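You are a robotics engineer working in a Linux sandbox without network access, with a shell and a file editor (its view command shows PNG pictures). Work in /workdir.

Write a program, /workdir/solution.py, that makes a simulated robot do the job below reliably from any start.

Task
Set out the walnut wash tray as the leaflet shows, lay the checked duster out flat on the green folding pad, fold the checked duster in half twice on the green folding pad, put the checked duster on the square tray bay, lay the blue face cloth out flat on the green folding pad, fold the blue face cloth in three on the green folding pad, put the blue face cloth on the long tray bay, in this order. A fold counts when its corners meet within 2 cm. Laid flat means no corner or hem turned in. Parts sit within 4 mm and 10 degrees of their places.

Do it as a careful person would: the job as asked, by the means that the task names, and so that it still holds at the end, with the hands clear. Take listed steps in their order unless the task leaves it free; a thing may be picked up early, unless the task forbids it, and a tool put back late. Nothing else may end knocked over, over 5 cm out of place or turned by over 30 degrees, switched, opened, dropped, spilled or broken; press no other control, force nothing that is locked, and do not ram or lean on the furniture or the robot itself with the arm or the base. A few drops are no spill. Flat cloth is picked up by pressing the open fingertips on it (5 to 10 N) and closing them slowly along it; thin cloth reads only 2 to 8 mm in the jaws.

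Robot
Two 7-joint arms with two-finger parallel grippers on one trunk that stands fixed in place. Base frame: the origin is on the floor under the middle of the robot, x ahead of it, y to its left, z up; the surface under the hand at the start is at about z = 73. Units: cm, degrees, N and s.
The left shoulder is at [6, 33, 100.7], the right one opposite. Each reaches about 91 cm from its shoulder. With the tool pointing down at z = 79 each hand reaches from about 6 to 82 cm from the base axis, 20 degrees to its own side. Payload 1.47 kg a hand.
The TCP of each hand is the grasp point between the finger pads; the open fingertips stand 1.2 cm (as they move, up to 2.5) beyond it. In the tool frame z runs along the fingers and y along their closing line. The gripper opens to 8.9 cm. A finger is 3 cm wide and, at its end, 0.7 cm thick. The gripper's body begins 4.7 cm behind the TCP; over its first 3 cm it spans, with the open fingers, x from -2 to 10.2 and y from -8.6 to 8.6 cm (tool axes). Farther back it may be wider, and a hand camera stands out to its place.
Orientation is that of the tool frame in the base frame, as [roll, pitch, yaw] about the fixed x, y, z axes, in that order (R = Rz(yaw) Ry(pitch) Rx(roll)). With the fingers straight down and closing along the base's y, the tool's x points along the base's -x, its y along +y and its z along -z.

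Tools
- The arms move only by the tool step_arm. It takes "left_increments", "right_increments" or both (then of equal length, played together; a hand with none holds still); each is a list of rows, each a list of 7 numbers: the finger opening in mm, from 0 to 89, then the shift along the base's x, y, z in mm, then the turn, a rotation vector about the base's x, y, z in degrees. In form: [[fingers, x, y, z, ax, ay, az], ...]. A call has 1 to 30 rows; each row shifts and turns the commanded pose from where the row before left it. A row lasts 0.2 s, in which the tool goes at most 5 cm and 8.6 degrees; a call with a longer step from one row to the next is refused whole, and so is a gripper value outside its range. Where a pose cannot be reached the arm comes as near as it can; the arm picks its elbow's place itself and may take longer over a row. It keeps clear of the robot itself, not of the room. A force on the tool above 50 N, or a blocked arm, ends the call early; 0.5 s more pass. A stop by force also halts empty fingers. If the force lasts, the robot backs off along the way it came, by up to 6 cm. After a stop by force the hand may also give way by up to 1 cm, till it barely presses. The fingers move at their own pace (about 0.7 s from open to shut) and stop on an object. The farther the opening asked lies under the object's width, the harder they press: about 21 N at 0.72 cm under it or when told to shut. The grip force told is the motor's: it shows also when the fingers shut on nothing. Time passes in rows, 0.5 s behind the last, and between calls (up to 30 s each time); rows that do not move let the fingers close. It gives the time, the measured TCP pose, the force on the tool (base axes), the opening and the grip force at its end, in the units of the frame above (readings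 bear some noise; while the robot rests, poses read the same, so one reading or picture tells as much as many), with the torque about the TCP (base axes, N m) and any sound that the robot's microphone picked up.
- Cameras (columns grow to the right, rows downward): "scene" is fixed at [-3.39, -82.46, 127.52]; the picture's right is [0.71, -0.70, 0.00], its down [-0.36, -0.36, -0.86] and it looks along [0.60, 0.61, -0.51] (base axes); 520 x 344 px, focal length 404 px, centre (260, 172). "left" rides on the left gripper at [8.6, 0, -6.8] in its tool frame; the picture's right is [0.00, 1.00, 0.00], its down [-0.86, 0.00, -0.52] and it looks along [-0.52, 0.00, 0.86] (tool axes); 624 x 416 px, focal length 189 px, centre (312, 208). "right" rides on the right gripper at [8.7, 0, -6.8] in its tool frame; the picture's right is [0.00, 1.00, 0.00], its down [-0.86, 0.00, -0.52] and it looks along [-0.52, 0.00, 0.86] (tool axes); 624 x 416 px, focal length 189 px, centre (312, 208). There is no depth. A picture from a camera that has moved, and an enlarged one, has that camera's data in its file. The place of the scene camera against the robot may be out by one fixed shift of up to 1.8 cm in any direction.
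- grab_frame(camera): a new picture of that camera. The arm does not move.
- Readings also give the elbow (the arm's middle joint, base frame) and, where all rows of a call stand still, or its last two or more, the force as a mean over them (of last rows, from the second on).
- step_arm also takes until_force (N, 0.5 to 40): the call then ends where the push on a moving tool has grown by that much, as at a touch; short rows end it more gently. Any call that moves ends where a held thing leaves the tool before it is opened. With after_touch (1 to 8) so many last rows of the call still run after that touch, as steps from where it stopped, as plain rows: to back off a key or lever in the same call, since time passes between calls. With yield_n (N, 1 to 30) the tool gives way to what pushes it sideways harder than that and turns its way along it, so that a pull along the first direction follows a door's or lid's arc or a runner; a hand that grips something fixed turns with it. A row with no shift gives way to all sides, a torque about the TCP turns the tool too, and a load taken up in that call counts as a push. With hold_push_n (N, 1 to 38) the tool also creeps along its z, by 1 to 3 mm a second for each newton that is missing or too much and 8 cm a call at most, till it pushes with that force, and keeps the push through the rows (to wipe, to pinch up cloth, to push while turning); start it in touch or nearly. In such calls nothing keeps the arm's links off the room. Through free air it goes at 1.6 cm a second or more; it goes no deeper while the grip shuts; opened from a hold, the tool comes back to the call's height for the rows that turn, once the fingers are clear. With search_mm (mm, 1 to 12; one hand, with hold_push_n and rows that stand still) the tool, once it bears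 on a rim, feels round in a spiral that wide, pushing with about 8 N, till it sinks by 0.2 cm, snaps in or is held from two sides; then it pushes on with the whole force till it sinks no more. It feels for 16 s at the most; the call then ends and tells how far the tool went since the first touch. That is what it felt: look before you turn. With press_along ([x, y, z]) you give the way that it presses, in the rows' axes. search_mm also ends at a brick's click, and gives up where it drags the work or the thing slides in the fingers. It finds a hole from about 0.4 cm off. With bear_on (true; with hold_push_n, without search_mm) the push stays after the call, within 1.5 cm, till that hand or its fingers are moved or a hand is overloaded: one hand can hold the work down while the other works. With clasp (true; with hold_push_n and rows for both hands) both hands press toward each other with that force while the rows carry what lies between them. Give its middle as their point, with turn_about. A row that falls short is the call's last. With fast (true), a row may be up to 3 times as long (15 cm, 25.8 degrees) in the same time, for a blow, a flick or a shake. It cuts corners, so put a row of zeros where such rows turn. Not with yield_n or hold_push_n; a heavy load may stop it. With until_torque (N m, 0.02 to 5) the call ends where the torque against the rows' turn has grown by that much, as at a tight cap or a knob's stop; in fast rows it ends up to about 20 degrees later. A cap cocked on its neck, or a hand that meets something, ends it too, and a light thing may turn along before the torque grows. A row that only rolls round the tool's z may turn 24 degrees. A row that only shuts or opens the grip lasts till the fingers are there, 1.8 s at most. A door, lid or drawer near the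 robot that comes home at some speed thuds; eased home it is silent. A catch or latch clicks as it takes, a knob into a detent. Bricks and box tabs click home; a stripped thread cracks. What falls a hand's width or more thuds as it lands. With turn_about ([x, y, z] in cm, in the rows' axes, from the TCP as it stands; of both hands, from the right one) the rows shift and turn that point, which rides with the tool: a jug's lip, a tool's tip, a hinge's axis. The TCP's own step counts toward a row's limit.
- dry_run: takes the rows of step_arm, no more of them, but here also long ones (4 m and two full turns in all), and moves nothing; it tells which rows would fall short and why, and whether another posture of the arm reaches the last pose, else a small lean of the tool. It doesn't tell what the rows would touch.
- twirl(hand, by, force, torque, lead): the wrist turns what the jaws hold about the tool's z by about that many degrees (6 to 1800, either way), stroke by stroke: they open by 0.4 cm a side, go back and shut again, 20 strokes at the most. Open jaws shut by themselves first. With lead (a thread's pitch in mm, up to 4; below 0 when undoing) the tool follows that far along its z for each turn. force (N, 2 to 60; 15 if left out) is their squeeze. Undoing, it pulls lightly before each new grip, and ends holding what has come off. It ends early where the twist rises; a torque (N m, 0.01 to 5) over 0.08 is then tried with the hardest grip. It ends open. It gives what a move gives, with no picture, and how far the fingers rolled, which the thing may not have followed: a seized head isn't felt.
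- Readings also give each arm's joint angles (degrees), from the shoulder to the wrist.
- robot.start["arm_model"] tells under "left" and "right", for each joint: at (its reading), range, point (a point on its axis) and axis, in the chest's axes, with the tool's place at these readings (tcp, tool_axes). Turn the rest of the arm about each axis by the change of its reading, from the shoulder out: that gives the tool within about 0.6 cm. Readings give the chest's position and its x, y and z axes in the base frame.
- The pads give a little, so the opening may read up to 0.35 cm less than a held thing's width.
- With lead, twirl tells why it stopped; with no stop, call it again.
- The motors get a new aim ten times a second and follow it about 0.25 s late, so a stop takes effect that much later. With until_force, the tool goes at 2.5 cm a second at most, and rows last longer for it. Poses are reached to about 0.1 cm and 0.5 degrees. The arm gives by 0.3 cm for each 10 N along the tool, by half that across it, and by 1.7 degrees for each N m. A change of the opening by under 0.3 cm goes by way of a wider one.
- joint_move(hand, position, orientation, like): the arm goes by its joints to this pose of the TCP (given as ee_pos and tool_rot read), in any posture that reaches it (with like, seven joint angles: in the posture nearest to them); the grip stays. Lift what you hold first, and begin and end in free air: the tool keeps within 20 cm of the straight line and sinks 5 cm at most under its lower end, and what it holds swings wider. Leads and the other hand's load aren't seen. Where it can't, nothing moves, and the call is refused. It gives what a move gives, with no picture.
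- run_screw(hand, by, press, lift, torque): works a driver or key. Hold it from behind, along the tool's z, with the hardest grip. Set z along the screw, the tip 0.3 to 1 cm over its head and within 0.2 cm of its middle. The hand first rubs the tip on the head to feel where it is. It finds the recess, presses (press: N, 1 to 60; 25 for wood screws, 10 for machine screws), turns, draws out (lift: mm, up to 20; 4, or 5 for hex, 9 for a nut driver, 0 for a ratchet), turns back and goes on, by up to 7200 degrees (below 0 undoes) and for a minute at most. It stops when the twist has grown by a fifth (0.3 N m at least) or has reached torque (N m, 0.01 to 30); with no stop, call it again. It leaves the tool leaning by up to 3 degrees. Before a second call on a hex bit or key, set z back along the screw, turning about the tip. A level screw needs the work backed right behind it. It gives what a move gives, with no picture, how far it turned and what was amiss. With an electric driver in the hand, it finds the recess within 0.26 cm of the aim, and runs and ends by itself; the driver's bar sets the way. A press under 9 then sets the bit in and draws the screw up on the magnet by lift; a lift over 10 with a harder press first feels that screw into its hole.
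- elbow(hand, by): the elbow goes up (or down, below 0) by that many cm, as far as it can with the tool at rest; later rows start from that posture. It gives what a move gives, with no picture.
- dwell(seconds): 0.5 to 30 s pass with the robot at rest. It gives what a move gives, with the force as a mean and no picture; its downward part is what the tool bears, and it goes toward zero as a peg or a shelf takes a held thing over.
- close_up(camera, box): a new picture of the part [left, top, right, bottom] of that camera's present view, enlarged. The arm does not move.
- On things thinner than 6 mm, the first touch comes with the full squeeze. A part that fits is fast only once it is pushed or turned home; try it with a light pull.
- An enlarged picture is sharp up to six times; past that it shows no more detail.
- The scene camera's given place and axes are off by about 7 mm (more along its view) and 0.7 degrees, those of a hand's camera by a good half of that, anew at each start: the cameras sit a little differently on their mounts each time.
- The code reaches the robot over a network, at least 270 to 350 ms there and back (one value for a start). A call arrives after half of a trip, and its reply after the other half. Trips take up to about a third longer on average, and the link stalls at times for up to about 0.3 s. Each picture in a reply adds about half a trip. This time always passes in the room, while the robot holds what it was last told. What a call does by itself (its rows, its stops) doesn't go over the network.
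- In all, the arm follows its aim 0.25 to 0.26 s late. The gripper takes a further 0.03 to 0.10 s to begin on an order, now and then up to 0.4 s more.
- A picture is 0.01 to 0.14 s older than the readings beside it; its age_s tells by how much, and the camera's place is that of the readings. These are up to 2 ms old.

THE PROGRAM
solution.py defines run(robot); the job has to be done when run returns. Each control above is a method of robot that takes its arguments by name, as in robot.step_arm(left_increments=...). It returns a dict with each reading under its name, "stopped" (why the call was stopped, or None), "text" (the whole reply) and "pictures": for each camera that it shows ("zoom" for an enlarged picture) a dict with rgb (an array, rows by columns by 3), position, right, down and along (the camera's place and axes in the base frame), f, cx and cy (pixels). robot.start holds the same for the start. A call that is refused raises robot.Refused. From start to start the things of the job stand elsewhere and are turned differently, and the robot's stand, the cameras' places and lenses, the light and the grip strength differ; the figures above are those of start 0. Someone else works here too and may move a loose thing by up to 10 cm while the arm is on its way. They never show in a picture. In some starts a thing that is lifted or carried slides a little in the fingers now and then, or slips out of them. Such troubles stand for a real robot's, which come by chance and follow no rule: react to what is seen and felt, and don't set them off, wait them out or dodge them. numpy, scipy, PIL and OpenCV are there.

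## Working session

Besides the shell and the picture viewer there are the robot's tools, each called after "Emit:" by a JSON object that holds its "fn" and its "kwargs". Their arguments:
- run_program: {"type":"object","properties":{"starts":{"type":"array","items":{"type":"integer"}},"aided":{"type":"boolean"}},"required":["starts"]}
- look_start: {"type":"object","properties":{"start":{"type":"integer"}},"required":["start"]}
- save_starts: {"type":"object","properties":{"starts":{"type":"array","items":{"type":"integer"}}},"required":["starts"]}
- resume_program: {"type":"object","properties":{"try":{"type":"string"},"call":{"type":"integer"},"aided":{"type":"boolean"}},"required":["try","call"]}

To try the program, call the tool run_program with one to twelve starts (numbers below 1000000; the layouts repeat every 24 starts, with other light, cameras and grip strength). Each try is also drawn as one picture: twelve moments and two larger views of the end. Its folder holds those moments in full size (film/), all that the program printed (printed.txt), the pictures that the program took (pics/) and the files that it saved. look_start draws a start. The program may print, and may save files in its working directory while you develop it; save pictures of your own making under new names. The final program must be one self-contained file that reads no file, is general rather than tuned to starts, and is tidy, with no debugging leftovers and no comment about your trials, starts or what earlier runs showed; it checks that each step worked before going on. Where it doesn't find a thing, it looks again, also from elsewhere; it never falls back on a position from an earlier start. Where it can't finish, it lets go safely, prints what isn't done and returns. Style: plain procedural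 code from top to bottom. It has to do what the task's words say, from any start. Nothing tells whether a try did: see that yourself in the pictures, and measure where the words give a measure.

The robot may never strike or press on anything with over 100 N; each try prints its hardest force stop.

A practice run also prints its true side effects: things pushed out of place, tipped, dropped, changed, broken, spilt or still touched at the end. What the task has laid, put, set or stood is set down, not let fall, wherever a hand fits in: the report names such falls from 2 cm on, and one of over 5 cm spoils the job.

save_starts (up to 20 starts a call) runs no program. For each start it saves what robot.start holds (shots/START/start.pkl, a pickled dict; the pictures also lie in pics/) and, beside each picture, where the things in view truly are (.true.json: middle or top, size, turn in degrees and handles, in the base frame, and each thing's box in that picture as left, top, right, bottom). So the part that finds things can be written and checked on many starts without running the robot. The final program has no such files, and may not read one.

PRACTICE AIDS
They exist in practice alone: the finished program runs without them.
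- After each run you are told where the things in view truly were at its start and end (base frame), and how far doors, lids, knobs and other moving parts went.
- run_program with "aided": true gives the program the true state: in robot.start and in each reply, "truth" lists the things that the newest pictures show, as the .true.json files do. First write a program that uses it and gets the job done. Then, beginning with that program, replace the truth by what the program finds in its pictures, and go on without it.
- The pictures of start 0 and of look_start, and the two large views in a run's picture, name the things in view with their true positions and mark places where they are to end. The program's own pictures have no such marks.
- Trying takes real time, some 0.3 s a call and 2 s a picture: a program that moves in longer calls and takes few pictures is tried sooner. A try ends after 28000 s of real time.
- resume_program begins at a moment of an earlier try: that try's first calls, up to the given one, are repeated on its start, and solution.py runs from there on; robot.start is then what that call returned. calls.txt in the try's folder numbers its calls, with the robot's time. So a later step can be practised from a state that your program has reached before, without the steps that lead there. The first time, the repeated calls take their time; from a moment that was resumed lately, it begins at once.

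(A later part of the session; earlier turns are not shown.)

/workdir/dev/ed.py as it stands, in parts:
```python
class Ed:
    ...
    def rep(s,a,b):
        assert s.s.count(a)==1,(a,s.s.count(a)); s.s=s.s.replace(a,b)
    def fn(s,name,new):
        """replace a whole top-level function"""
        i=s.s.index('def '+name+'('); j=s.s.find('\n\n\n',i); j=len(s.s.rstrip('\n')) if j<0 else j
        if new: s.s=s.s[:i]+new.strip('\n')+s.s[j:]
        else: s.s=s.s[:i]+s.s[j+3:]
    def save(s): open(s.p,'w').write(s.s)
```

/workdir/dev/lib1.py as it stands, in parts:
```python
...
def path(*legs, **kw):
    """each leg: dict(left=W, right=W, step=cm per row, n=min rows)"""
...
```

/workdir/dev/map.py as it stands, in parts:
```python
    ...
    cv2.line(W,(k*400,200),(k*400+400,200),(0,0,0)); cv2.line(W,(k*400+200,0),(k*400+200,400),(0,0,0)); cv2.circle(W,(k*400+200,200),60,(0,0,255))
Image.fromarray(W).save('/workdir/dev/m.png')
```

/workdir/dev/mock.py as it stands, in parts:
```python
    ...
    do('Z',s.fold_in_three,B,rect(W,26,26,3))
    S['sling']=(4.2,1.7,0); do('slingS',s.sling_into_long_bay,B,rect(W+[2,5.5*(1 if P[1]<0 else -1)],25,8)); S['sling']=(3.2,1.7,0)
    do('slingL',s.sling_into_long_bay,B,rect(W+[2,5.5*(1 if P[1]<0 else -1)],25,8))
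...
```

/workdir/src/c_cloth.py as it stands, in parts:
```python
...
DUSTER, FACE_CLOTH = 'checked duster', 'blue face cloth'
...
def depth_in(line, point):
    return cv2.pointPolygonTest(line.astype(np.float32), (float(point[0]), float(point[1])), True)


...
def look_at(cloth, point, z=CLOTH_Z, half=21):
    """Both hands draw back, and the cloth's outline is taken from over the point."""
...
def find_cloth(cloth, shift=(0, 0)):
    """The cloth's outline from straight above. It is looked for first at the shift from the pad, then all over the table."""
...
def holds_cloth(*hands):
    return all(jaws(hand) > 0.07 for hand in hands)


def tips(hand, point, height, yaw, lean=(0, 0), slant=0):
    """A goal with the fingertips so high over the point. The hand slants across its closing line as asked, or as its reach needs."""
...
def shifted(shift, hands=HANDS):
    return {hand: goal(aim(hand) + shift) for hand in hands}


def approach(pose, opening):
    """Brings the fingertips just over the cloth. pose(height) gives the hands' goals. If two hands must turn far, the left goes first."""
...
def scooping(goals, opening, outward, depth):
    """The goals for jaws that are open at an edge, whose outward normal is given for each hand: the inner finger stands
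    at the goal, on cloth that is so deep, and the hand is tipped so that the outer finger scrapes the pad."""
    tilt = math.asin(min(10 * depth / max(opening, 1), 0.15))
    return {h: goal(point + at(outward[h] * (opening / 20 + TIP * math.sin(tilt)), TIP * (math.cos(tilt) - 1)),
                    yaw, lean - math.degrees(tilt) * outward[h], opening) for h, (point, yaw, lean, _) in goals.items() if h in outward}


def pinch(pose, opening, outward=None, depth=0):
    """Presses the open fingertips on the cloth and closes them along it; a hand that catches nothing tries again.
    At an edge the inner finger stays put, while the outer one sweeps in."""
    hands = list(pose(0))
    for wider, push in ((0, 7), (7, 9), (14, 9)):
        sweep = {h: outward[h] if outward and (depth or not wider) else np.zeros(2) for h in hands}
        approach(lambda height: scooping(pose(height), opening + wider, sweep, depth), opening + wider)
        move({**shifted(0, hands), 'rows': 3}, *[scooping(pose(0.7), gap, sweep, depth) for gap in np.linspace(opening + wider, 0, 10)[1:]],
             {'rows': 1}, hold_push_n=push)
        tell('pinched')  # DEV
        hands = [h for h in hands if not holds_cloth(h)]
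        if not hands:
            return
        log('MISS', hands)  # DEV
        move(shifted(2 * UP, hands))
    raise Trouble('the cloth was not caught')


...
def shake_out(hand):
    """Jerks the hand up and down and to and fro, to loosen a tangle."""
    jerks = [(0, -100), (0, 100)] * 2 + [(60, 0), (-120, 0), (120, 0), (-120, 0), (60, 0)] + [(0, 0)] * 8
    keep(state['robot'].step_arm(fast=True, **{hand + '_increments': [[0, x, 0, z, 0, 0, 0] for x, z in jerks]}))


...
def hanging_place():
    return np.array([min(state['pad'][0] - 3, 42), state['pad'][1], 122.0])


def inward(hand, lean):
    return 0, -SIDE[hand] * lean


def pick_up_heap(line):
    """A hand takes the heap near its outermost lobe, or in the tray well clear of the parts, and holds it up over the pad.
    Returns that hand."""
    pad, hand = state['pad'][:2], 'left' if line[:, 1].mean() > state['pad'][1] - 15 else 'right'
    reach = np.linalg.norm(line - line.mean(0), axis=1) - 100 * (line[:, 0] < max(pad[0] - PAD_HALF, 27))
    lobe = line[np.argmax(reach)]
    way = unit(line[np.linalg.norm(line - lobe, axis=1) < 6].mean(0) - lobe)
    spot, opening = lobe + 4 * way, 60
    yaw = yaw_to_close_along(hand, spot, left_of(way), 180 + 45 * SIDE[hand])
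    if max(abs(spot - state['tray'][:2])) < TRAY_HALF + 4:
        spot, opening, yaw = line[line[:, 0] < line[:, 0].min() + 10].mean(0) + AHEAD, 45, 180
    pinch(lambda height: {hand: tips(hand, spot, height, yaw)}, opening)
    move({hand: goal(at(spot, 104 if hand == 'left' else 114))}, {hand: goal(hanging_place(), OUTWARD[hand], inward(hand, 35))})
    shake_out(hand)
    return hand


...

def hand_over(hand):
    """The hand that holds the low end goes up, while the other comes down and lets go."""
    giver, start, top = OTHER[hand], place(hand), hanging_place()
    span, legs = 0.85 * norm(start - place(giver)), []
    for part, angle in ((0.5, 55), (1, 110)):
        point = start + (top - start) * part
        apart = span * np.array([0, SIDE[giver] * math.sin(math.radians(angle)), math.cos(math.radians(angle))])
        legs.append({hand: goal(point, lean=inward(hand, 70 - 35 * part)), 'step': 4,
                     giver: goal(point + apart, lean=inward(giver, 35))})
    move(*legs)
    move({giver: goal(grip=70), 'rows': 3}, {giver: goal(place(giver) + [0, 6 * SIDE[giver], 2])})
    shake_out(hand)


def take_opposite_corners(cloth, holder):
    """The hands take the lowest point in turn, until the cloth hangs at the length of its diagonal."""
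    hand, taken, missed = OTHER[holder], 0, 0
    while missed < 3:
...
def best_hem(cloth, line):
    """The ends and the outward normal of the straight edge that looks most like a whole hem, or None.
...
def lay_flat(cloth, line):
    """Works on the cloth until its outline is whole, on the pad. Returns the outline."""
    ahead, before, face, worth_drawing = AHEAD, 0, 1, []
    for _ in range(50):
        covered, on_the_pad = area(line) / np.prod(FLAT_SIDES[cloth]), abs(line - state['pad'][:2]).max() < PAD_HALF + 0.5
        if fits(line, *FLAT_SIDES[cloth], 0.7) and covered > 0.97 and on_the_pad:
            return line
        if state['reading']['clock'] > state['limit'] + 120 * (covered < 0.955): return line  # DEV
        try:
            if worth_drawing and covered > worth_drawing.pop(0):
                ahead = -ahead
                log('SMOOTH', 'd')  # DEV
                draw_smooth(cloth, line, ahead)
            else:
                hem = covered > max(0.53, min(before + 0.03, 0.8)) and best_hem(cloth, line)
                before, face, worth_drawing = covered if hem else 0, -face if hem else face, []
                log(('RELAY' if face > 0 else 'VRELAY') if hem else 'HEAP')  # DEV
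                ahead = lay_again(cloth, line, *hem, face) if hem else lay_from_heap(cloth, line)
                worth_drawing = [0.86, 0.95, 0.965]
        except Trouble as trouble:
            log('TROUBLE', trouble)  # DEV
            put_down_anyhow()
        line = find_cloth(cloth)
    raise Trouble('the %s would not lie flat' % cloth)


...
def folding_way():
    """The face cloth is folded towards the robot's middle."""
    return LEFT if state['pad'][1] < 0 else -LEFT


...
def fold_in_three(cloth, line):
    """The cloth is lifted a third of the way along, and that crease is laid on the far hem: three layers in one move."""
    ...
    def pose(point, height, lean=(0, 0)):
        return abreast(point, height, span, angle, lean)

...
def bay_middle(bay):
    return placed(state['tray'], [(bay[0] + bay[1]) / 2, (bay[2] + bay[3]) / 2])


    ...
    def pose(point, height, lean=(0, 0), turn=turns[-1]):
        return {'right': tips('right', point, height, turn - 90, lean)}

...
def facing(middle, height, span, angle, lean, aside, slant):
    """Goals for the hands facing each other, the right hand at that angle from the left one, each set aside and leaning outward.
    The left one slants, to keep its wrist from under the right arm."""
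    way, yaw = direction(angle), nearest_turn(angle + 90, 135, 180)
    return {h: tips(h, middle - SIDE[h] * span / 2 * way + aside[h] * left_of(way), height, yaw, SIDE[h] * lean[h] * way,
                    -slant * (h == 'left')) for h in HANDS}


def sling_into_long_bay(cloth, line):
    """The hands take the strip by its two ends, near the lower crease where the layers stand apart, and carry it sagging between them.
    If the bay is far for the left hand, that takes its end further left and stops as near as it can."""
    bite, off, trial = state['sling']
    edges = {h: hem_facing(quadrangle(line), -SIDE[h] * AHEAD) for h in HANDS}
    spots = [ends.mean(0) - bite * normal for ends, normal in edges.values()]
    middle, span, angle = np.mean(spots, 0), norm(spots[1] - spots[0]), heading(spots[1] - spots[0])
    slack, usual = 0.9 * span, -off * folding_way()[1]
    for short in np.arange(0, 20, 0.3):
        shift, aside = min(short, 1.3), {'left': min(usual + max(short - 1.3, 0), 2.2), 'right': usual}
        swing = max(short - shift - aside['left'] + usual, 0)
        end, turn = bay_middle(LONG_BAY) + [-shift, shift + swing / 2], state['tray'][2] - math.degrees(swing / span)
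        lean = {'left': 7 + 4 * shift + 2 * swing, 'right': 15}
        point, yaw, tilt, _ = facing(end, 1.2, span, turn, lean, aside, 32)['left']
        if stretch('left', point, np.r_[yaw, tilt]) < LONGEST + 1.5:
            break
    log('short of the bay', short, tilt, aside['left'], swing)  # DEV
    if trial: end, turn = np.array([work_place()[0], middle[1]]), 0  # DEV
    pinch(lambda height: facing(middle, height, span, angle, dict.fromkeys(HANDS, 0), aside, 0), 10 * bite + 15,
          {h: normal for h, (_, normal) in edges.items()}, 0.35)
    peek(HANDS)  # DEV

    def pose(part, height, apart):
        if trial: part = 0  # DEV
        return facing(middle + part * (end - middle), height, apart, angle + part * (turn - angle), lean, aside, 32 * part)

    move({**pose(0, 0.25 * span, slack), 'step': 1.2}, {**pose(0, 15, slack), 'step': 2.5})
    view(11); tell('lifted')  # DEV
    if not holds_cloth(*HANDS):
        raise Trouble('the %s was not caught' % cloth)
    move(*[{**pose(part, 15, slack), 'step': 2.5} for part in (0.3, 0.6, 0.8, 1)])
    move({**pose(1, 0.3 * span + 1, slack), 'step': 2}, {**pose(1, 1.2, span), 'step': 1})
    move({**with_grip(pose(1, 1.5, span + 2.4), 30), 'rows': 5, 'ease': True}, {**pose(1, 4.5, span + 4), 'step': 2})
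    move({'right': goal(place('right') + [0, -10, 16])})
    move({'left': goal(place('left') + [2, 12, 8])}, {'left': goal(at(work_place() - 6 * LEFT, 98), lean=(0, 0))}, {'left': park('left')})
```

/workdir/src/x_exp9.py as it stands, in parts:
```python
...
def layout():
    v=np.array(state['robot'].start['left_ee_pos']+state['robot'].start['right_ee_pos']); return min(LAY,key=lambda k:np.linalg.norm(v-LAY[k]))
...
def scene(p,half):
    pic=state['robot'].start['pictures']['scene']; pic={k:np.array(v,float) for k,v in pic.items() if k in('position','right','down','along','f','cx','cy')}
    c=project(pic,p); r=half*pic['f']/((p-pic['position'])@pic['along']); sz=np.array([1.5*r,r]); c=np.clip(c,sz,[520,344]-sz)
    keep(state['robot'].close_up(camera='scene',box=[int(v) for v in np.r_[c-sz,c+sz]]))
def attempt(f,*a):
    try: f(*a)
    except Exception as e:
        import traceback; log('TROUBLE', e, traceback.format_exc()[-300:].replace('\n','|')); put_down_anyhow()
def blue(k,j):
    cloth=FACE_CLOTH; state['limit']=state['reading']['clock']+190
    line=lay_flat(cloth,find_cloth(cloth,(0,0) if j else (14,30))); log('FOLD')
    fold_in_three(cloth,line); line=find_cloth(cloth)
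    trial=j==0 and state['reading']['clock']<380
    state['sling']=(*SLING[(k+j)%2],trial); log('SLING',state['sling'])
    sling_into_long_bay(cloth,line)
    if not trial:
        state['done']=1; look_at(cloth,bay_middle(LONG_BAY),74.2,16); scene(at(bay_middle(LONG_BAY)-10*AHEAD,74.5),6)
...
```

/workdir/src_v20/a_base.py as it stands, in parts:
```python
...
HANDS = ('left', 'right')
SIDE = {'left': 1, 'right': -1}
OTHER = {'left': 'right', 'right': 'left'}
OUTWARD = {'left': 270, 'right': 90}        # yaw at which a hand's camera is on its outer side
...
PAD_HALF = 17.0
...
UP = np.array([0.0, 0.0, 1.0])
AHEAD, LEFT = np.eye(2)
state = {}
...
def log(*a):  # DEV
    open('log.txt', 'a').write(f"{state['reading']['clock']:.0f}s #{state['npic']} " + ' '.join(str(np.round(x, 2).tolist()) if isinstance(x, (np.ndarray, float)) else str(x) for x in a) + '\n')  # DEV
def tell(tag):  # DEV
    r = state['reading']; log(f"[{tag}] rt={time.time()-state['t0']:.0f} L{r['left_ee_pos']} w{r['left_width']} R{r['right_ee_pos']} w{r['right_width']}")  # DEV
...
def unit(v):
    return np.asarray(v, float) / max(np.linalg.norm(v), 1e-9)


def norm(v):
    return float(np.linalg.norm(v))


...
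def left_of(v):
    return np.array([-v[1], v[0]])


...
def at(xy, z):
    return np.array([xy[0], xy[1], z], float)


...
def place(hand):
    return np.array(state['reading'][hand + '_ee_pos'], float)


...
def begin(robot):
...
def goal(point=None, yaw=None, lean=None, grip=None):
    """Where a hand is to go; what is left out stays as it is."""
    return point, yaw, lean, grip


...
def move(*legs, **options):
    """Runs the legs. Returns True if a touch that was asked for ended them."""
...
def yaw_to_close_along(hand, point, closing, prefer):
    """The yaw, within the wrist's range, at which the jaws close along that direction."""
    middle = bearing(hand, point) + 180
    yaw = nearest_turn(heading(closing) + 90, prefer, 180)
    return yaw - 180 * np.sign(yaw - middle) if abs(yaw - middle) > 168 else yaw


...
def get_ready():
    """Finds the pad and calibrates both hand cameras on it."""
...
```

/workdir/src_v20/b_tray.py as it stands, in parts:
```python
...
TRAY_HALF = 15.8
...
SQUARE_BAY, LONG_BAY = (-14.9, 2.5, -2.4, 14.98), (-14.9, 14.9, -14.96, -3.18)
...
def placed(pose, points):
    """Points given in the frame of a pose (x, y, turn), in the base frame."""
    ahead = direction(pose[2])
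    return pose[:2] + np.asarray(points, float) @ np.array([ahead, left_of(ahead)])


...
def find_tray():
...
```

```bash
cd /workdir && cp -r src src_v21 && cat > /tmp/e.py <<'E'
import sys; sys.path.insert(0,'/workdir/dev')
from ed import Ed
e=Ed('c_cloth.py')
e.fn('pick_up_heap','''
def against_tray(line):
    return line[:, 1].min() < state['tray'][1] + TRAY_HALF + 1.7


def spot_clear_of_walls(line):
    """Where a cloth in or against the tray can be pinched without catching a wall or meeting a part."""
    spots = [placed(state['tray'], (x, y)) for y in range(-10, 34) for x in range(-12, -3 if y < 24 else 16)
             if min(abs(y - wall) for wall in (SQUARE_BAY[2], TRAY_HALF)) > 4.5]
    return max(spots, key=lambda spot: depth_in(line, spot))


def pick_up_heap(line):
    """A hand takes the heap, if it can near its outermost lobe, and holds it up over the pad. Returns that hand."""
    pad, hand = state['pad'][:2], 'left' if line[:, 1].mean() > state['pad'][1] - 15 else 'right'
    reach = np.linalg.norm(line - line.mean(0), axis=1) - 100 * (line[:, 0] < max(pad[0] - PAD_HALF, 27))
    lobe = line[np.argmax(reach)]
    way = unit(line[np.linalg.norm(line - lobe, axis=1) < 6].mean(0) - lobe)
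    spot, opening = lobe + 4 * way, 60
    yaw = yaw_to_close_along(hand, spot, left_of(way), 180 + 45 * SIDE[hand])
    if spot[1] < state['tray'][1] + TRAY_HALF + 8:
        spot, opening, yaw = spot_clear_of_walls(line), 45, 180
    pinch(lambda height: {hand: tips(hand, spot, height, yaw)}, opening)
    move({hand: goal(at(spot, 104 if hand == 'left' else 114))}, {hand: goal(hanging_place(), OUTWARD[hand], inward(hand, 35))})
    shake_out(hand)
    return hand
''')
e.fn('hand_over','''
def hand_over(hand):
    """The hand that holds the low end goes up, while the other comes down and, unless that end has slipped, lets go.
    Returns the hand that is then free."""
    giver, start, top = OTHER[hand], place(hand), hanging_place()
    span, legs = 0.85 * norm(start - place(giver)), []
    for part, angle in ((0.5, 55), (1, 110)):
        point = start + (top - start) * part
        apart = span * np.array([0, SIDE[giver] * math.sin(math.radians(angle)), math.cos(math.radians(angle))])
        legs.append({hand: goal(point, lean=inward(hand, 70 - 35 * part)), 'step': 4,
                     giver: goal(point + apart, lean=inward(giver, 35))})
    move(*legs)
    free = giver if holds_cloth(hand) else hand
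    move({free: goal(grip=70), 'rows': 3}, {free: goal(top + [0, 26 * SIDE[free], -5]), OTHER[free]: goal(top)})
    shake_out(OTHER[free])
    return free
''')
e.rep('''        hand_over(hand)
        hand = OTHER[hand]
''','''        hand = hand_over(hand)
''')
e.rep("hem = covered > max(0.53, min(before + 0.03, 0.8)) and best_hem(cloth, line)","hem = covered > max(0.53, min(before + 0.03, 0.8)) and not against_tray(line) and best_hem(cloth, line)")
e.rep("if worth_drawing and covered > worth_drawing.pop(0):","if worth_drawing and covered > worth_drawing.pop(0) and not against_tray(line):")
e.rep("def pinch(pose, opening, outward=None, depth=0):","def pinch(pose, opening, outward=None, depth=0, push=7):")
e.rep("for wider, push in ((0, 7), (7, 9), (14, 9)):","for wider, push in ((0, push), (7, 9), (14, 9)):")
e.rep("bite, off, trial = state['sling']","bite, depth, push, slack, trial = state['sling']; off = 0")
e.rep("slack, usual = 0.9 * span, -off * folding_way()[1]","sag, slack, usual = span * math.sqrt(0.3 * (1 - slack)) + 1.5, slack * span, -off * folding_way()[1]")
e.rep('''    pinch(lambda height: facing(middle, height, span, angle, dict.fromkeys(HANDS, 0), aside, 0), 10 * bite + 15,
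          {h: normal for h, (_, normal) in edges.items()}, 0.35)
''','''    if trial == 1: measure_stack(lambda height: facing(middle, height, span, angle, dict.fromkeys(HANDS, 0), aside, 0), {h: normal for h, (_, normal) in edges.items()})  # DEV
    pinch(lambda height: facing(middle, height, span, angle, dict.fromkeys(HANDS, 0), aside, 0), 10 * bite + 15,
          {h: normal for h, (_, normal) in edges.items()}, depth, push)
''')
e.rep("return facing(middle + part * (end - middle), height, apart, angle + part * (turn - angle), lean, aside, 32 * part)",
      "return facing(middle + part * (end - middle), height, apart, angle + part * (turn - angle),\n                      {h: lean[h] + 2.5 * max(16 - apart, 0) for h in HANDS}, aside, 32 * part)")
e.rep("move({**pose(0, 0.25 * span, slack), 'step': 1.2}, {**pose(0, 15, slack), 'step': 2.5})","move({**pose(0, sag, slack), 'step': 1.2}, {**pose(0, 10 + sag, slack), 'step': 2.5})")
e.rep("move(*[{**pose(part, 15, slack), 'step': 2.5} for part in (0.3, 0.6, 0.8, 1)])","move(*[{**pose(part, 10 + sag, slack), 'step': 2.5} for part in (0.3, 0.6, 0.8, 1)])")
e.rep("move({**pose(1, 0.3 * span + 1, slack), 'step': 2}, {**pose(1, 1.2, span), 'step': 1})",
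      "move({**pose(1, sag + 1, slack), 'step': 2}, {**pose(1, 0.6 * sag + 1, 0.35 * slack + 0.65 * span), 'step': 1}, {**pose(1, 1.2, span), 'step': 1})")
e.save()
E
python3 /tmp/e.py
python3 - <<'E'
s=open('/workdir/src/x_exp9.py').read()
head=s[:s.index('def blue(')]
open('/workdir/src/x_head.py','w').write(head)
open('/workdir/src/x_exp11.py','w').write(head+'''
def measure_stack(pose,out):
    approach(lambda height: scooping(pose(height),45,out,0),45)
    for depth in (0,0.12,0.24,0.36):
        move(scooping(pose(0.8),45,out,depth))
        move({**shifted(0),'rows':7},hold_push_n=8); r=state['reading']; o=[]
        for h in HANDS:
            F,T=r[h+'_wrist_force'],r[h+'_wrist_torque']; x=(-0.023*F[0]-T[1])/max(F[2],1)*100
            o.append((r[h+'_ee_pos'][2],F[2],'out%.1f'%(x*out[h][0]),r[h+'_width']))
        log('STACK',depth,o)
    move(shifted(3*UP))
def blue(k):
    cloth=FACE_CLOTH; state['limit']=state['reading']['clock']+170
    line=lay_flat(cloth,find_cloth(cloth,(14,30))); log('FOLD')
    fold_in_three(cloth,line)
    for j in range(3):
        line=find_cloth(cloth)
        state['sling']=(4.2,(0.1,0.2)[(k+j)%2],9,(0.9,0.7)[k//2%2],(1,2,0)[j]); log('SLING',state['sling'])
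        sling_into_long_bay(cloth,line)
    look_at(cloth,bay_middle(LONG_BAY),74.2,16); scene(at(bay_middle(LONG_BAY)-10*AHEAD,74.5),6)
def run(robot):
    begin(robot)
    k=STARTS.index(layout())
    try:
        get_ready(); find_tray(); tell('ready')
        log('BLUE'); attempt(blue,k)
    except Exception as e:
        import traceback; log(traceback.format_exc()[-500:])
    tell('end'); pickle.dump(state['replies'],open('log.pkl','wb'))
STARTS=[8,12,4,5,10,6,2,11,7,15,22,9]
''')
s=open('/workdir/dev/mock.py').read()
s=s.replace("S['sling']=(4.2,1.7,0)","S['sling']=(4.2,0.2,9,0.9,0)").replace("S['sling']=(3.2,1.7,0)","S['sling']=(4.2,0.2,9,0.7,0)")
open('/workdir/dev/mock.py','w').write(s)
E
cat src/a_base.py src/b_tray.py src/c_cloth.py src/x_exp11.py > solution.py; python3 dev/undef.py; python3 dev/mock.py 2>&1 | cut -c1-250
```

```text
undefined set()
unused ['set_out_tray', 'fold_in_four', 'draw_into_square_bay'] dups []
    short of the bay 9.299999999999999 [  3.1913987  -60.76392823] 2.2 5.799999999999999
    short of the bay 9.299999999999999 [  3.1913987  -60.76392823] 2.2 5.799999999999999
   Z hands=(1.2, [61.0, -15.0, 93.0], [183.0, 18.0, 1.0], [40.0, -16.0, 93.0], [183.0, 0.0, -0.0])
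   slingS lfar=63.8 llean=61
   slingL lfar=63.8 llean=62
    short of the bay 1.2 [ 11.8 -56. ] 0.0 0.0
    short of the bay 1.2 [ 11.8 -56. ] 0.0 0.0
   slingS lfar=63.9 llean=57
   slingL lfar=63.9 llean=58
   slingS lfar=63.9 llean=57
   slingL lfar=63.9 llean=57
   slingS llean=60
   slingL llean=58
```

Emit:
{"fn": "run_program", "kwargs": {"starts": [8,12,4,5,10,6,2,11,7,15,22,9], "aided": true}}

```text
start 8: the program ran to its end; ended at 530 s after 202 calls; force stops 0; side effects: none; picture: runs/025_start8/film.png
truly, at the start (base frame, cm): white soap dish middle [68.2, 4.1, 74.2], turned -159.0 degrees; lilac guest soap middle [68.0, 21.8, 74.2], turned 152.0 degrees; teal tooth mug middle [73.0, -12.9, 77.2], turned 51.0 degrees; green shampoo bottle middle [75.9, -27.5, 76.6], turned 88.0 degrees; orange shower gel bottle middle [72.3, -21.7, 76.6], turned -19.0 degrees; pink lotion bottle middle [65.3, -15.8, 76.6], turned -162.0 degrees; checked duster middle [43.5, 33.2, 75.0]; green folding pad top [45.5, 3.5, 73.3], turned 90.0 degrees; square tray bay top [39.3, -26.2, 73.6], turned 90.0 degrees; blue face cloth middle [59.8, 29.3, 74.7]; long tray bay top [45.5, -41.6, 73.6], turned 90.0 degrees
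truly, at the end (base frame, cm): white soap dish middle [68.2, 4.1, 74.2], turned -159.0 degrees; lilac guest soap middle [68.0, 21.8, 74.2], turned 152.0 degrees; teal tooth mug middle [73.0, -12.9, 77.2], turned 51.0 degrees; green shampoo bottle middle [75.9, -27.5, 76.6], turned 88.0 degrees; orange shower gel bottle middle [72.3, -21.7, 76.6], turned -19.0 degrees; pink lotion bottle middle [65.3, -15.8, 76.6], turned -162.0 degrees; checked duster middle [43.5, 33.2, 75.0]; green folding pad top [45.5, 3.5, 73.3], turned 90.0 degrees; square tray bay top [39.2, -26.2, 73.6], turned 90.0 degrees; blue face cloth middle [44.7, -42.6, 74.2]; long tray bay top [45.5, -41.6, 73.6], turned 90.0 degrees; walnut wash tray middle [45.5, -32.5, 73.9], turned -90.0 degrees

start 12: the program ran to its end; ended at 407 s after 157 calls; force stops 0; side effects: none; picture: runs/025_start12/film.png
truly, at the start (base frame, cm): white soap dish middle [76.2, 3.2, 74.2], turned -67.0 degrees; lilac guest soap middle [76.2, 17.0, 74.2], turned 43.0 degrees; teal tooth mug middle [77.1, -10.6, 77.2], turned 40.0 degrees; green shampoo bottle middle [73.1, -41.7, 76.6], turned 14.0 degrees; orange shower gel bottle middle [75.4, -25.6, 76.6], turned -162.0 degrees; pink lotion bottle middle [70.1, -5.6, 76.6], turned 92.0 degrees; checked duster middle [36.3, 26.4, 74.4]; green folding pad top [50.5, -1.5, 73.3], turned 90.0 degrees; square tray bay top [44.3, -31.2, 73.6], turned 90.0 degrees; blue face cloth middle [60.4, 28.7, 75.2]; long tray bay top [50.5, -46.6, 73.6], turned 90.0 degrees; walnut wash tray middle [50.5, -37.5, 73.9], turned -90.0 degrees; wash tray leaflet middle [92.9, -5.0, 86.3], turned -90.0 degrees
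truly, at the end (base frame, cm): white soap dish middle [76.2, 3.2, 74.2], turned -67.0 degrees; lilac guest soap middle [76.2, 17.0, 74.2], turned 43.0 degrees; teal tooth mug middle [77.1, -10.6, 77.2], turned 40.0 degrees; green shampoo bottle middle [73.1, -41.7, 76.6], turned 14.0 degrees; orange shower gel bottle middle [75.4, -25.6, 76.6], turned -162.0 degrees; pink lotion bottle middle [70.1, -5.6, 76.6], turned 92.0 degrees; checked duster middle [36.3, 26.4, 74.4]; green folding pad top [50.5, -1.5, 73.3], turned 90.0 degrees; square tray bay top [44.3, -31.2, 73.6], turned 90.0 degrees; blue face cloth middle [50.3, -47.7, 74.6]; long tray bay top [50.5, -46.6, 73.6], turned 90.0 degrees; walnut wash tray middle [50.5, -37.5, 73.9], turned -90.0 degrees

start 4: the program ran to its end; ended at 411 s after 159 calls; force stops 0; side effects: none; picture: runs/025_start4/film.png
truly, at the start (base frame, cm): white soap dish middle [68.6, 9.7, 74.2], turned 95.0 degrees; lilac guest soap middle [70.3, -6.7, 74.2], turned 148.0 degrees; teal tooth mug middle [71.3, -29.8, 77.2], turned 175.0 degrees; green shampoo bottle middle [67.8, -20.2, 76.6], turned -129.0 degrees; orange shower gel bottle middle [67.0, -39.1, 76.6], turned -18.0 degrees; pink lotion bottle middle [73.1, 1.2, 76.6], turned 86.0 degrees; checked duster middle [40.0, 30.1, 75.2]; green folding pad top [45.5, -1.5, 73.3], turned 90.0 degrees; square tray bay top [39.3, -31.2, 73.6], turned 90.0 degrees; blue face cloth middle [65.7, 31.2, 74.9]; long tray bay top [45.5, -46.6, 73.6], turned 90.0 degrees; walnut wash tray middle [45.5, -37.5, 73.9], turned -90.0 degrees
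truly, at the end (base frame, cm): white soap dish middle [68.6, 9.7, 74.2], turned 95.0 degrees; lilac guest soap middle [70.3, -6.7, 74.2], turned 148.0 degrees; teal tooth mug middle [71.3, -29.8, 77.2], turned 175.0 degrees; green shampoo bottle middle [67.8, -20.2, 76.6], turned -129.0 degrees; orange shower gel bottle middle [67.0, -39.1, 76.6], turned -18.0 degrees; pink lotion bottle middle [73.1, 1.2, 76.6], turned 86.0 degrees; checked duster middle [40.0, 30.1, 75.2]; green folding pad top [45.5, -1.5, 73.3], turned 90.0 degrees; square tray bay top [39.3, -31.2, 73.6], turned 90.0 degrees; blue face cloth middle [45.4, -47.2, 74.5]; long tray bay top [45.5, -46.6, 73.6], turned 90.0 degrees; walnut wash tray middle [45.5, -37.5, 73.9], turned -90.0 degrees

start 5: the program ran to its end; ended at 433 s after 178 calls; force stops 1, the hardest at 55 N; side effects: none; picture: runs/025_start5/film.png
truly, at the start (base frame, cm): white soap dish middle [63.7, -1.0, 74.2], turned -78.0 degrees; lilac guest soap middle [64.8, 14.9, 74.2], turned -172.0 degrees; teal tooth mug middle [64.5, -15.6, 77.2], turned -166.0 degrees; green shampoo bottle middle [67.9, -23.6, 76.6], turned 143.0 degrees; orange shower gel bottle middle [59.9, -36.1, 76.6], turned -115.0 degrees; pink lotion bottle middle [71.8, -34.2, 76.6], turned -104.0 degrees; checked duster middle [27.2, 24.7, 74.5]; green folding pad top [40.5, -1.5, 73.3], turned 90.0 degrees; square tray bay top [34.3, -31.2, 73.6], turned 90.0 degrees; blue face cloth middle [50.0, 35.5, 74.9]; long tray bay top [40.5, -46.6, 73.6], turned 90.0 degrees; walnut wash tray middle [40.5, -37.5, 73.9], turned -90.0 degrees; wash tray leaflet middle [82.1, -2.0, 86.3], turned -88.0 degrees
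truly, at the end (base frame, cm): white soap dish middle [63.7, -1.0, 74.2], turned -78.0 degrees; lilac guest soap middle [64.8, 14.9, 74.2], turned -172.0 degrees; teal tooth mug middle [66.2, -15.7, 77.2], turned -172.0 degrees; green shampoo bottle middle [67.9, -23.6, 76.6], turned 143.0 degrees; orange shower gel bottle middle [59.9, -36.1, 76.6], turned -115.0 degrees; pink lotion bottle middle [71.8, -34.2, 76.6], turned -104.0 degrees; checked duster middle [27.2, 24.7, 74.5]; green folding pad top [40.5, -1.5, 73.3], turned 90.0 degrees; square tray bay top [34.3, -31.2, 73.6], turned 90.0 degrees; blue face cloth middle [53.4, -6.0, 73.7]; long tray bay top [40.5, -46.6, 73.6], turned 90.0 degrees; wash tray leaflet middle [82.1, -2.0, 86.3], turned -88.0 degrees; walnut wash tray middle [40.5, -37.5, 73.9], turned -90.0 degrees

start 10: the program ran to its end; ended at 406 s after 159 calls; force stops 0; side effects: none; picture: runs/025_start10/film.png
truly, at the start (base frame, cm): white soap dish middle [69.2, 15.5, 74.2], turned -91.0 degrees; lilac guest soap middle [68.0, 28.4, 74.2], turned -153.0 degrees; teal tooth mug middle [68.7, 5.6, 77.2], turned -169.0 degrees; green shampoo bottle middle [65.4, -18.7, 76.6], turned -118.0 degrees; orange shower gel bottle middle [67.2, -8.0, 76.6], turned 25.0 degrees; pink lotion bottle middle [71.5, -22.2, 76.6], turned 118.0 degrees; checked duster middle [33.9, 35.1, 75.4]; green folding pad top [45.5, 8.5, 73.3], turned 90.0 degrees; square tray bay top [39.3, -21.2, 73.6], turned 90.0 degrees; blue face cloth middle [57.3, 44.7, 75.0]; long tray bay top [45.5, -36.6, 73.6], turned 90.0 degrees; walnut wash tray middle [45.5, -27.5, 73.9], turned -90.0 degrees; wash tray leaflet middle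 [85.9, 3.7, 86.3], turned -88.0 degrees
truly, at the end (base frame, cm): white soap dish middle [69.2, 15.5, 74.2], turned -91.0 degrees; lilac guest soap middle [68.0, 28.4, 74.2], turned -153.0 degrees; teal tooth mug middle [69.3, 5.6, 77.2], turned -170.0 degrees; green shampoo bottle middle [65.4, -18.7, 76.6], turned -118.0 degrees; orange shower gel bottle middle [67.2, -8.0, 76.6], turned 25.0 degrees; pink lotion bottle middle [71.5, -22.2, 76.6], turned 118.0 degrees; checked duster middle [33.9, 35.1, 75.3]; green folding pad top [45.5, 8.5, 73.3], turned 90.0 degrees; square tray bay top [39.3, -21.2, 73.6], turned 90.0 degrees; blue face cloth middle [44.0, -36.6, 74.5]; long tray bay top [45.5, -36.6, 73.6], turned 90.0 degrees; walnut wash tray middle [45.5, -27.5, 73.9], turned -90.0 degrees

start 6: the program ran to its end; ended at 594 s after 235 calls; force stops 0; side effects: none; picture: runs/025_start6/film.png
truly, at the start (base frame, cm): white soap dish middle [64.3, -10.0, 74.2], turned 43.0 degrees; lilac guest soap middle [64.3, 14.9, 74.2], turned 59.0 degrees; teal tooth mug middle [70.3, -34.8, 77.2], turned 148.0 degrees; green shampoo bottle middle [59.6, -46.0, 76.6], turned 169.0 degrees; orange shower gel bottle middle [62.0, -34.5, 76.6], turned -148.0 degrees; pink lotion bottle middle [63.5, -25.3, 76.6], turned -48.0 degrees; checked duster middle [28.4, 24.2, 75.0]; green folding pad top [40.5, -6.5, 73.3], turned 90.0 degrees; square tray bay top [34.3, -36.2, 73.6], turned 90.0 degrees; blue face cloth middle [51.2, 27.5, 75.4]; long tray bay top [40.5, -51.6, 73.6], turned 90.0 degrees; walnut wash tray middle [40.5, -42.5, 73.9], turned -90.0 degrees
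truly, at the end (base frame, cm): white soap dish middle [64.3, -10.0, 74.2], turned 43.0 degrees; lilac guest soap middle [64.3, 14.9, 74.2], turned 59.0 degrees; teal tooth mug middle [70.3, -34.8, 77.2], turned 148.0 degrees; green shampoo bottle middle [59.6, -46.0, 76.6], turned 169.0 degrees; orange shower gel bottle middle [62.0, -34.5, 76.6], turned -148.0 degrees; pink lotion bottle middle [63.5, -25.3, 76.6], turned -48.0 degrees; checked duster middle [28.4, 24.2, 75.0]; green folding pad top [40.5, -6.5, 73.3], turned 90.0 degrees; square tray bay top [34.3, -36.2, 73.6], turned 90.0 degrees; blue face cloth middle [39.9, -52.2, 74.4]; long tray bay top [40.5, -51.6, 73.6], turned 90.0 degrees; walnut wash tray middle [40.5, -42.5, 73.9], turned -90.0 degrees

start 2: the program ran to its end; ended at 414 s after 160 calls; force stops 0; side effects: none; picture: runs/025_start2/film.png
truly, at the start (base frame, cm): white soap dish middle [68.3, 12.1, 74.2], turned -98.0 degrees; lilac guest soap middle [62.5, 27.7, 74.2], turned 56.0 degrees; teal tooth mug middle [66.5, -12.3, 77.2], turned -39.0 degrees; green shampoo bottle middle [65.5, -20.2, 76.6], turned -61.0 degrees; orange shower gel bottle middle [61.4, -5.0, 76.6], turned 177.0 degrees; pink lotion bottle middle [65.6, 3.7, 76.6], turned 81.0 degrees; checked duster middle [27.2, 39.6, 75.0]; green folding pad top [40.5, 8.5, 73.3], turned 90.0 degrees; square tray bay top [34.3, -21.2, 73.6], turned 90.0 degrees; blue face cloth middle [45.9, 36.1, 74.8]; long tray bay top [40.5, -36.6, 73.6], turned 90.0 degrees; walnut wash tray middle [40.5, -27.5, 73.9], turned -90.0 degrees
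truly, at the end (base frame, cm): white soap dish middle [68.3, 12.1, 74.2], turned -98.0 degrees; lilac guest soap middle [62.5, 27.7, 74.2], turned 56.0 degrees; teal tooth mug middle [66.5, -12.3, 77.2], turned -39.0 degrees; green shampoo bottle middle [65.5, -20.2, 76.6], turned -61.0 degrees; orange shower gel bottle middle [61.4, -5.0, 76.6], turned 177.0 degrees; pink lotion bottle middle [65.6, 3.7, 76.6], turned 81.0 degrees; checked duster middle [27.2, 39.6, 75.0]; green folding pad top [40.5, 8.5, 73.3], turned 90.0 degrees; square tray bay top [34.3, -21.2, 73.6], turned 90.0 degrees; blue face cloth middle [39.9, -37.8, 74.5]; long tray bay top [40.5, -36.6, 73.6], turned 90.0 degrees; walnut wash tray middle [40.5, -27.5, 73.9], turned -90.0 degrees

start 11: the program ran to its end; ended at 479 s after 186 calls; force stops 0; side effects: none; picture: runs/025_start11/film.png
truly, at the start (base frame, cm): white soap dish middle [65.4, 15.7, 74.2], turned 30.0 degrees; lilac guest soap middle [64.9, 26.6, 74.2], turned -21.0 degrees; teal tooth mug middle [68.0, 0.2, 77.2], turned 16.0 degrees; green shampoo bottle middle [63.5, -16.7, 76.6], turned -123.0 degrees; orange shower gel bottle middle [67.6, -27.8, 76.6], turned 117.0 degrees; pink lotion bottle middle [66.9, -8.4, 76.6], turned 116.0 degrees; checked duster middle [36.3, 31.1, 75.1]; green folding pad top [40.5, 8.5, 73.3], turned 90.0 degrees; square tray bay top [34.3, -21.2, 73.6], turned 90.0 degrees; blue face cloth middle [57.1, 39.1, 75.1]; long tray bay top [40.5, -36.6, 73.6], turned 90.0 degrees; walnut wash tray middle [40.5, -27.5, 73.9], turned -90.0 degrees
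truly, at the end (base frame, cm): white soap dish middle [65.4, 15.7, 74.2], turned 30.0 degrees; lilac guest soap middle [64.9, 26.6, 74.2], turned -21.0 degrees; teal tooth mug middle [68.0, 0.2, 77.2], turned 16.0 degrees; green shampoo bottle middle [63.5, -16.7, 76.6], turned -123.0 degrees; orange shower gel bottle middle [67.6, -27.8, 76.6], turned 117.0 degrees; pink lotion bottle middle [66.9, -8.4, 76.6], turned 116.0 degrees; checked duster middle [36.3, 31.1, 75.1]; green folding pad top [40.5, 8.5, 73.3], turned 90.0 degrees; square tray bay top [34.2, -21.2, 73.6], turned 90.0 degrees; blue face cloth middle [39.6, -37.4, 74.7]; long tray bay top [40.5, -36.6, 73.6], turned 90.0 degrees; walnut wash tray middle [40.5, -27.5, 73.9], turned -90.0 degrees

start 7: the program ran to its end; ended at 381 s after 151 calls; force stops 0; side effects: none; picture: runs/025_start7/film.png
truly, at the start (base frame, cm): white soap dish middle [70.5, 9.1, 74.2], turned 20.0 degrees; lilac guest soap middle [72.4, 22.7, 74.2], turned -38.0 degrees; teal tooth mug middle [72.5, -7.2, 77.2], turned -80.0 degrees; green shampoo bottle middle [67.2, -22.6, 76.6], turned -173.0 degrees; orange shower gel bottle middle [70.0, -39.1, 76.6], turned -28.0 degrees; pink lotion bottle middle [66.6, -16.7, 76.6], turned 102.0 degrees; checked duster middle [37.4, 34.1, 74.8]; green folding pad top [45.5, 3.5, 73.3], turned 90.0 degrees; square tray bay top [39.3, -26.2, 73.6], turned 90.0 degrees; blue face cloth middle [57.0, 33.1, 75.1]; long tray bay top [45.5, -41.6, 73.6], turned 90.0 degrees; walnut wash tray middle [45.5, -32.5, 73.9], turned -90.0 degrees
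truly, at the end (base frame, cm): white soap dish middle [70.5, 9.1, 74.2], turned 20.0 degrees; lilac guest soap middle [72.4, 22.7, 74.2], turned -38.0 degrees; teal tooth mug middle [72.5, -7.2, 77.2], turned -80.0 degrees; green shampoo bottle middle [67.2, -22.6, 76.6], turned -173.0 degrees; orange shower gel bottle middle [70.0, -39.1, 76.6], turned -28.0 degrees; pink lotion bottle middle [66.6, -16.7, 76.6], turned 102.0 degrees; checked duster middle [37.4, 34.1, 74.8]; green folding pad top [45.5, 3.5, 73.3], turned 90.0 degrees; square tray bay top [39.2, -26.2, 73.6], turned 90.0 degrees; blue face cloth middle [45.5, -41.9, 74.4]; long tray bay top [45.5, -41.6, 73.6], turned 90.0 degrees; walnut wash tray middle [45.5, -32.5, 73.9], turned -90.0 degrees

start 15: the program ran to its end; ended at 409 s after 159 calls; force stops 0; side effects: none; picture: runs/025_start15/film.png
truly, at the start (base frame, cm): white soap dish middle [74.0, 14.0, 74.2], turned -99.0 degrees; lilac guest soap middle [74.9, 30.2, 74.2], turned -43.0 degrees; teal tooth mug middle [72.7, 2.6, 77.2], turned -93.0 degrees; green shampoo bottle middle [70.3, -13.8, 76.6], turned -130.0 degrees; orange shower gel bottle middle [69.8, -5.9, 76.6], turned -35.0 degrees; pink lotion bottle middle [77.5, -11.1, 76.6], turned 18.0 degrees; checked duster middle [34.3, 34.3, 72.8]; green folding pad top [50.5, 8.5, 73.3], turned 90.0 degrees; square tray bay top [44.3, -21.2, 73.6], turned 90.0 degrees; blue face cloth middle [59.0, 43.8, 75.1]; long tray bay top [50.5, -36.6, 73.6], turned 90.0 degrees; walnut wash tray middle [50.5, -27.5, 73.9], turned -90.0 degrees
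truly, at the end (base frame, cm): white soap dish middle [74.0, 14.0, 74.2], turned -99.0 degrees; lilac guest soap middle [74.9, 30.2, 74.2], turned -43.0 degrees; teal tooth mug middle [72.7, 2.6, 77.2], turned -93.0 degrees; green shampoo bottle middle [70.3, -13.8, 76.6], turned -130.0 degrees; orange shower gel bottle middle [69.8, -5.9, 76.6], turned -35.0 degrees; pink lotion bottle middle [77.5, -11.1, 76.6], turned 18.0 degrees; checked duster middle [34.3, 34.3, 72.8]; green folding pad top [50.5, 8.5, 73.3], turned 90.0 degrees; square tray bay top [44.3, -21.2, 73.6], turned 90.0 degrees; blue face cloth middle [49.3, -37.6, 74.4]; long tray bay top [50.5, -36.6, 73.6], turned 90.0 degrees; walnut wash tray middle [50.5, -27.5, 73.9], turned -90.0 degrees

start 22: the program ran to its end; ended at 416 s after 174 calls; force stops 0; side effects: none; picture: runs/025_start22/film.png
truly, at the start (base frame, cm): white soap dish middle [75.2, 8.2, 74.2], turned -83.0 degrees; lilac guest soap middle [75.4, 18.2, 74.2], turned -156.0 degrees; teal tooth mug middle [76.7, -2.0, 77.2], turned 38.0 degrees; green shampoo bottle middle [77.5, -31.7, 76.6], turned -106.0 degrees; orange shower gel bottle middle [70.9, -9.1, 76.6], turned 172.0 degrees; pink lotion bottle middle [70.7, -16.5, 76.6], turned -92.0 degrees; checked duster middle [39.6, 30.5, 74.6]; green folding pad top [50.5, 3.5, 73.3], turned 90.0 degrees; square tray bay top [44.3, -26.2, 73.6], turned 90.0 degrees; blue face cloth middle [60.5, 32.4, 75.2]; long tray bay top [50.5, -41.6, 73.6], turned 90.0 degrees; walnut wash tray middle [50.5, -32.5, 73.9], turned -90.0 degrees; wash tray leaflet middle [92.9, 0.0, 86.3], turned -90.0 degrees
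truly, at the end (base frame, cm): white soap dish middle [75.2, 8.2, 74.2], turned -83.0 degrees; lilac guest soap middle [75.4, 18.2, 74.2], turned -156.0 degrees; teal tooth mug middle [76.7, -2.0, 77.2], turned 38.0 degrees; green shampoo bottle middle [77.5, -31.7, 76.6], turned -106.0 degrees; orange shower gel bottle middle [70.9, -9.1, 76.6], turned 172.0 degrees; pink lotion bottle middle [70.7, -16.5, 76.6], turned -92.0 degrees; checked duster middle [39.6, 30.5, 74.6]; green folding pad top [50.5, 3.5, 73.3], turned 90.0 degrees; square tray bay top [44.3, -26.2, 73.6], turned 90.0 degrees; blue face cloth middle [50.2, -42.3, 74.4]; long tray bay top [50.5, -41.6, 73.6], turned 90.0 degrees; walnut wash tray middle [50.5, -32.5, 73.9], turned -90.0 degrees

start 9: the program ran to its end; ended at 379 s after 151 calls; force stops 0; side effects: none; picture: runs/025_start9/film.png
truly, at the start (base frame, cm): white soap dish middle [64.0, -3.2, 74.2], turned -88.0 degrees; lilac guest soap middle [65.4, 14.7, 74.2], turned -119.0 degrees; teal tooth mug middle [64.0, -14.0, 77.2], turned -90.0 degrees; green shampoo bottle middle [64.8, -28.9, 76.6], turned 1.0 degrees; orange shower gel bottle middle [60.8, -21.3, 76.6], turned -75.0 degrees; pink lotion bottle middle [65.4, -41.3, 76.6], turned 48.0 degrees; checked duster middle [34.4, 17.6, 74.7]; green folding pad top [40.5, -6.5, 73.3], turned 90.0 degrees; square tray bay top [34.3, -36.2, 73.6], turned 90.0 degrees; blue face cloth middle [53.5, 23.2, 75.2]; long tray bay top [40.5, -51.6, 73.6], turned 90.0 degrees; walnut wash tray middle [40.5, -42.5, 73.9], turned -90.0 degrees; wash tray leaflet middle [82.4, -9.2, 86.3], turned -93.0 degrees
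truly, at the end (base frame, cm): white soap dish middle [64.0, -3.2, 74.2], turned -88.0 degrees; lilac guest soap middle [65.4, 14.7, 74.2], turned -119.0 degrees; teal tooth mug middle [64.0, -14.0, 77.2], turned -90.0 degrees; green shampoo bottle middle [64.8, -28.9, 76.6], turned 1.0 degrees; orange shower gel bottle middle [60.8, -21.3, 76.6], turned -75.0 degrees; pink lotion bottle middle [65.4, -41.3, 76.6], turned 48.0 degrees; checked duster middle [34.4, 17.6, 74.7]; green folding pad top [40.5, -6.5, 73.3], turned 90.0 degrees; square tray bay top [34.3, -36.2, 73.6], turned 90.0 degrees; blue face cloth middle [40.9, -52.2, 74.5]; long tray bay top [40.5, -51.6, 73.6], turned 90.0 degrees; walnut wash tray middle [40.5, -42.5, 73.9], turned -90.0 degrees
```

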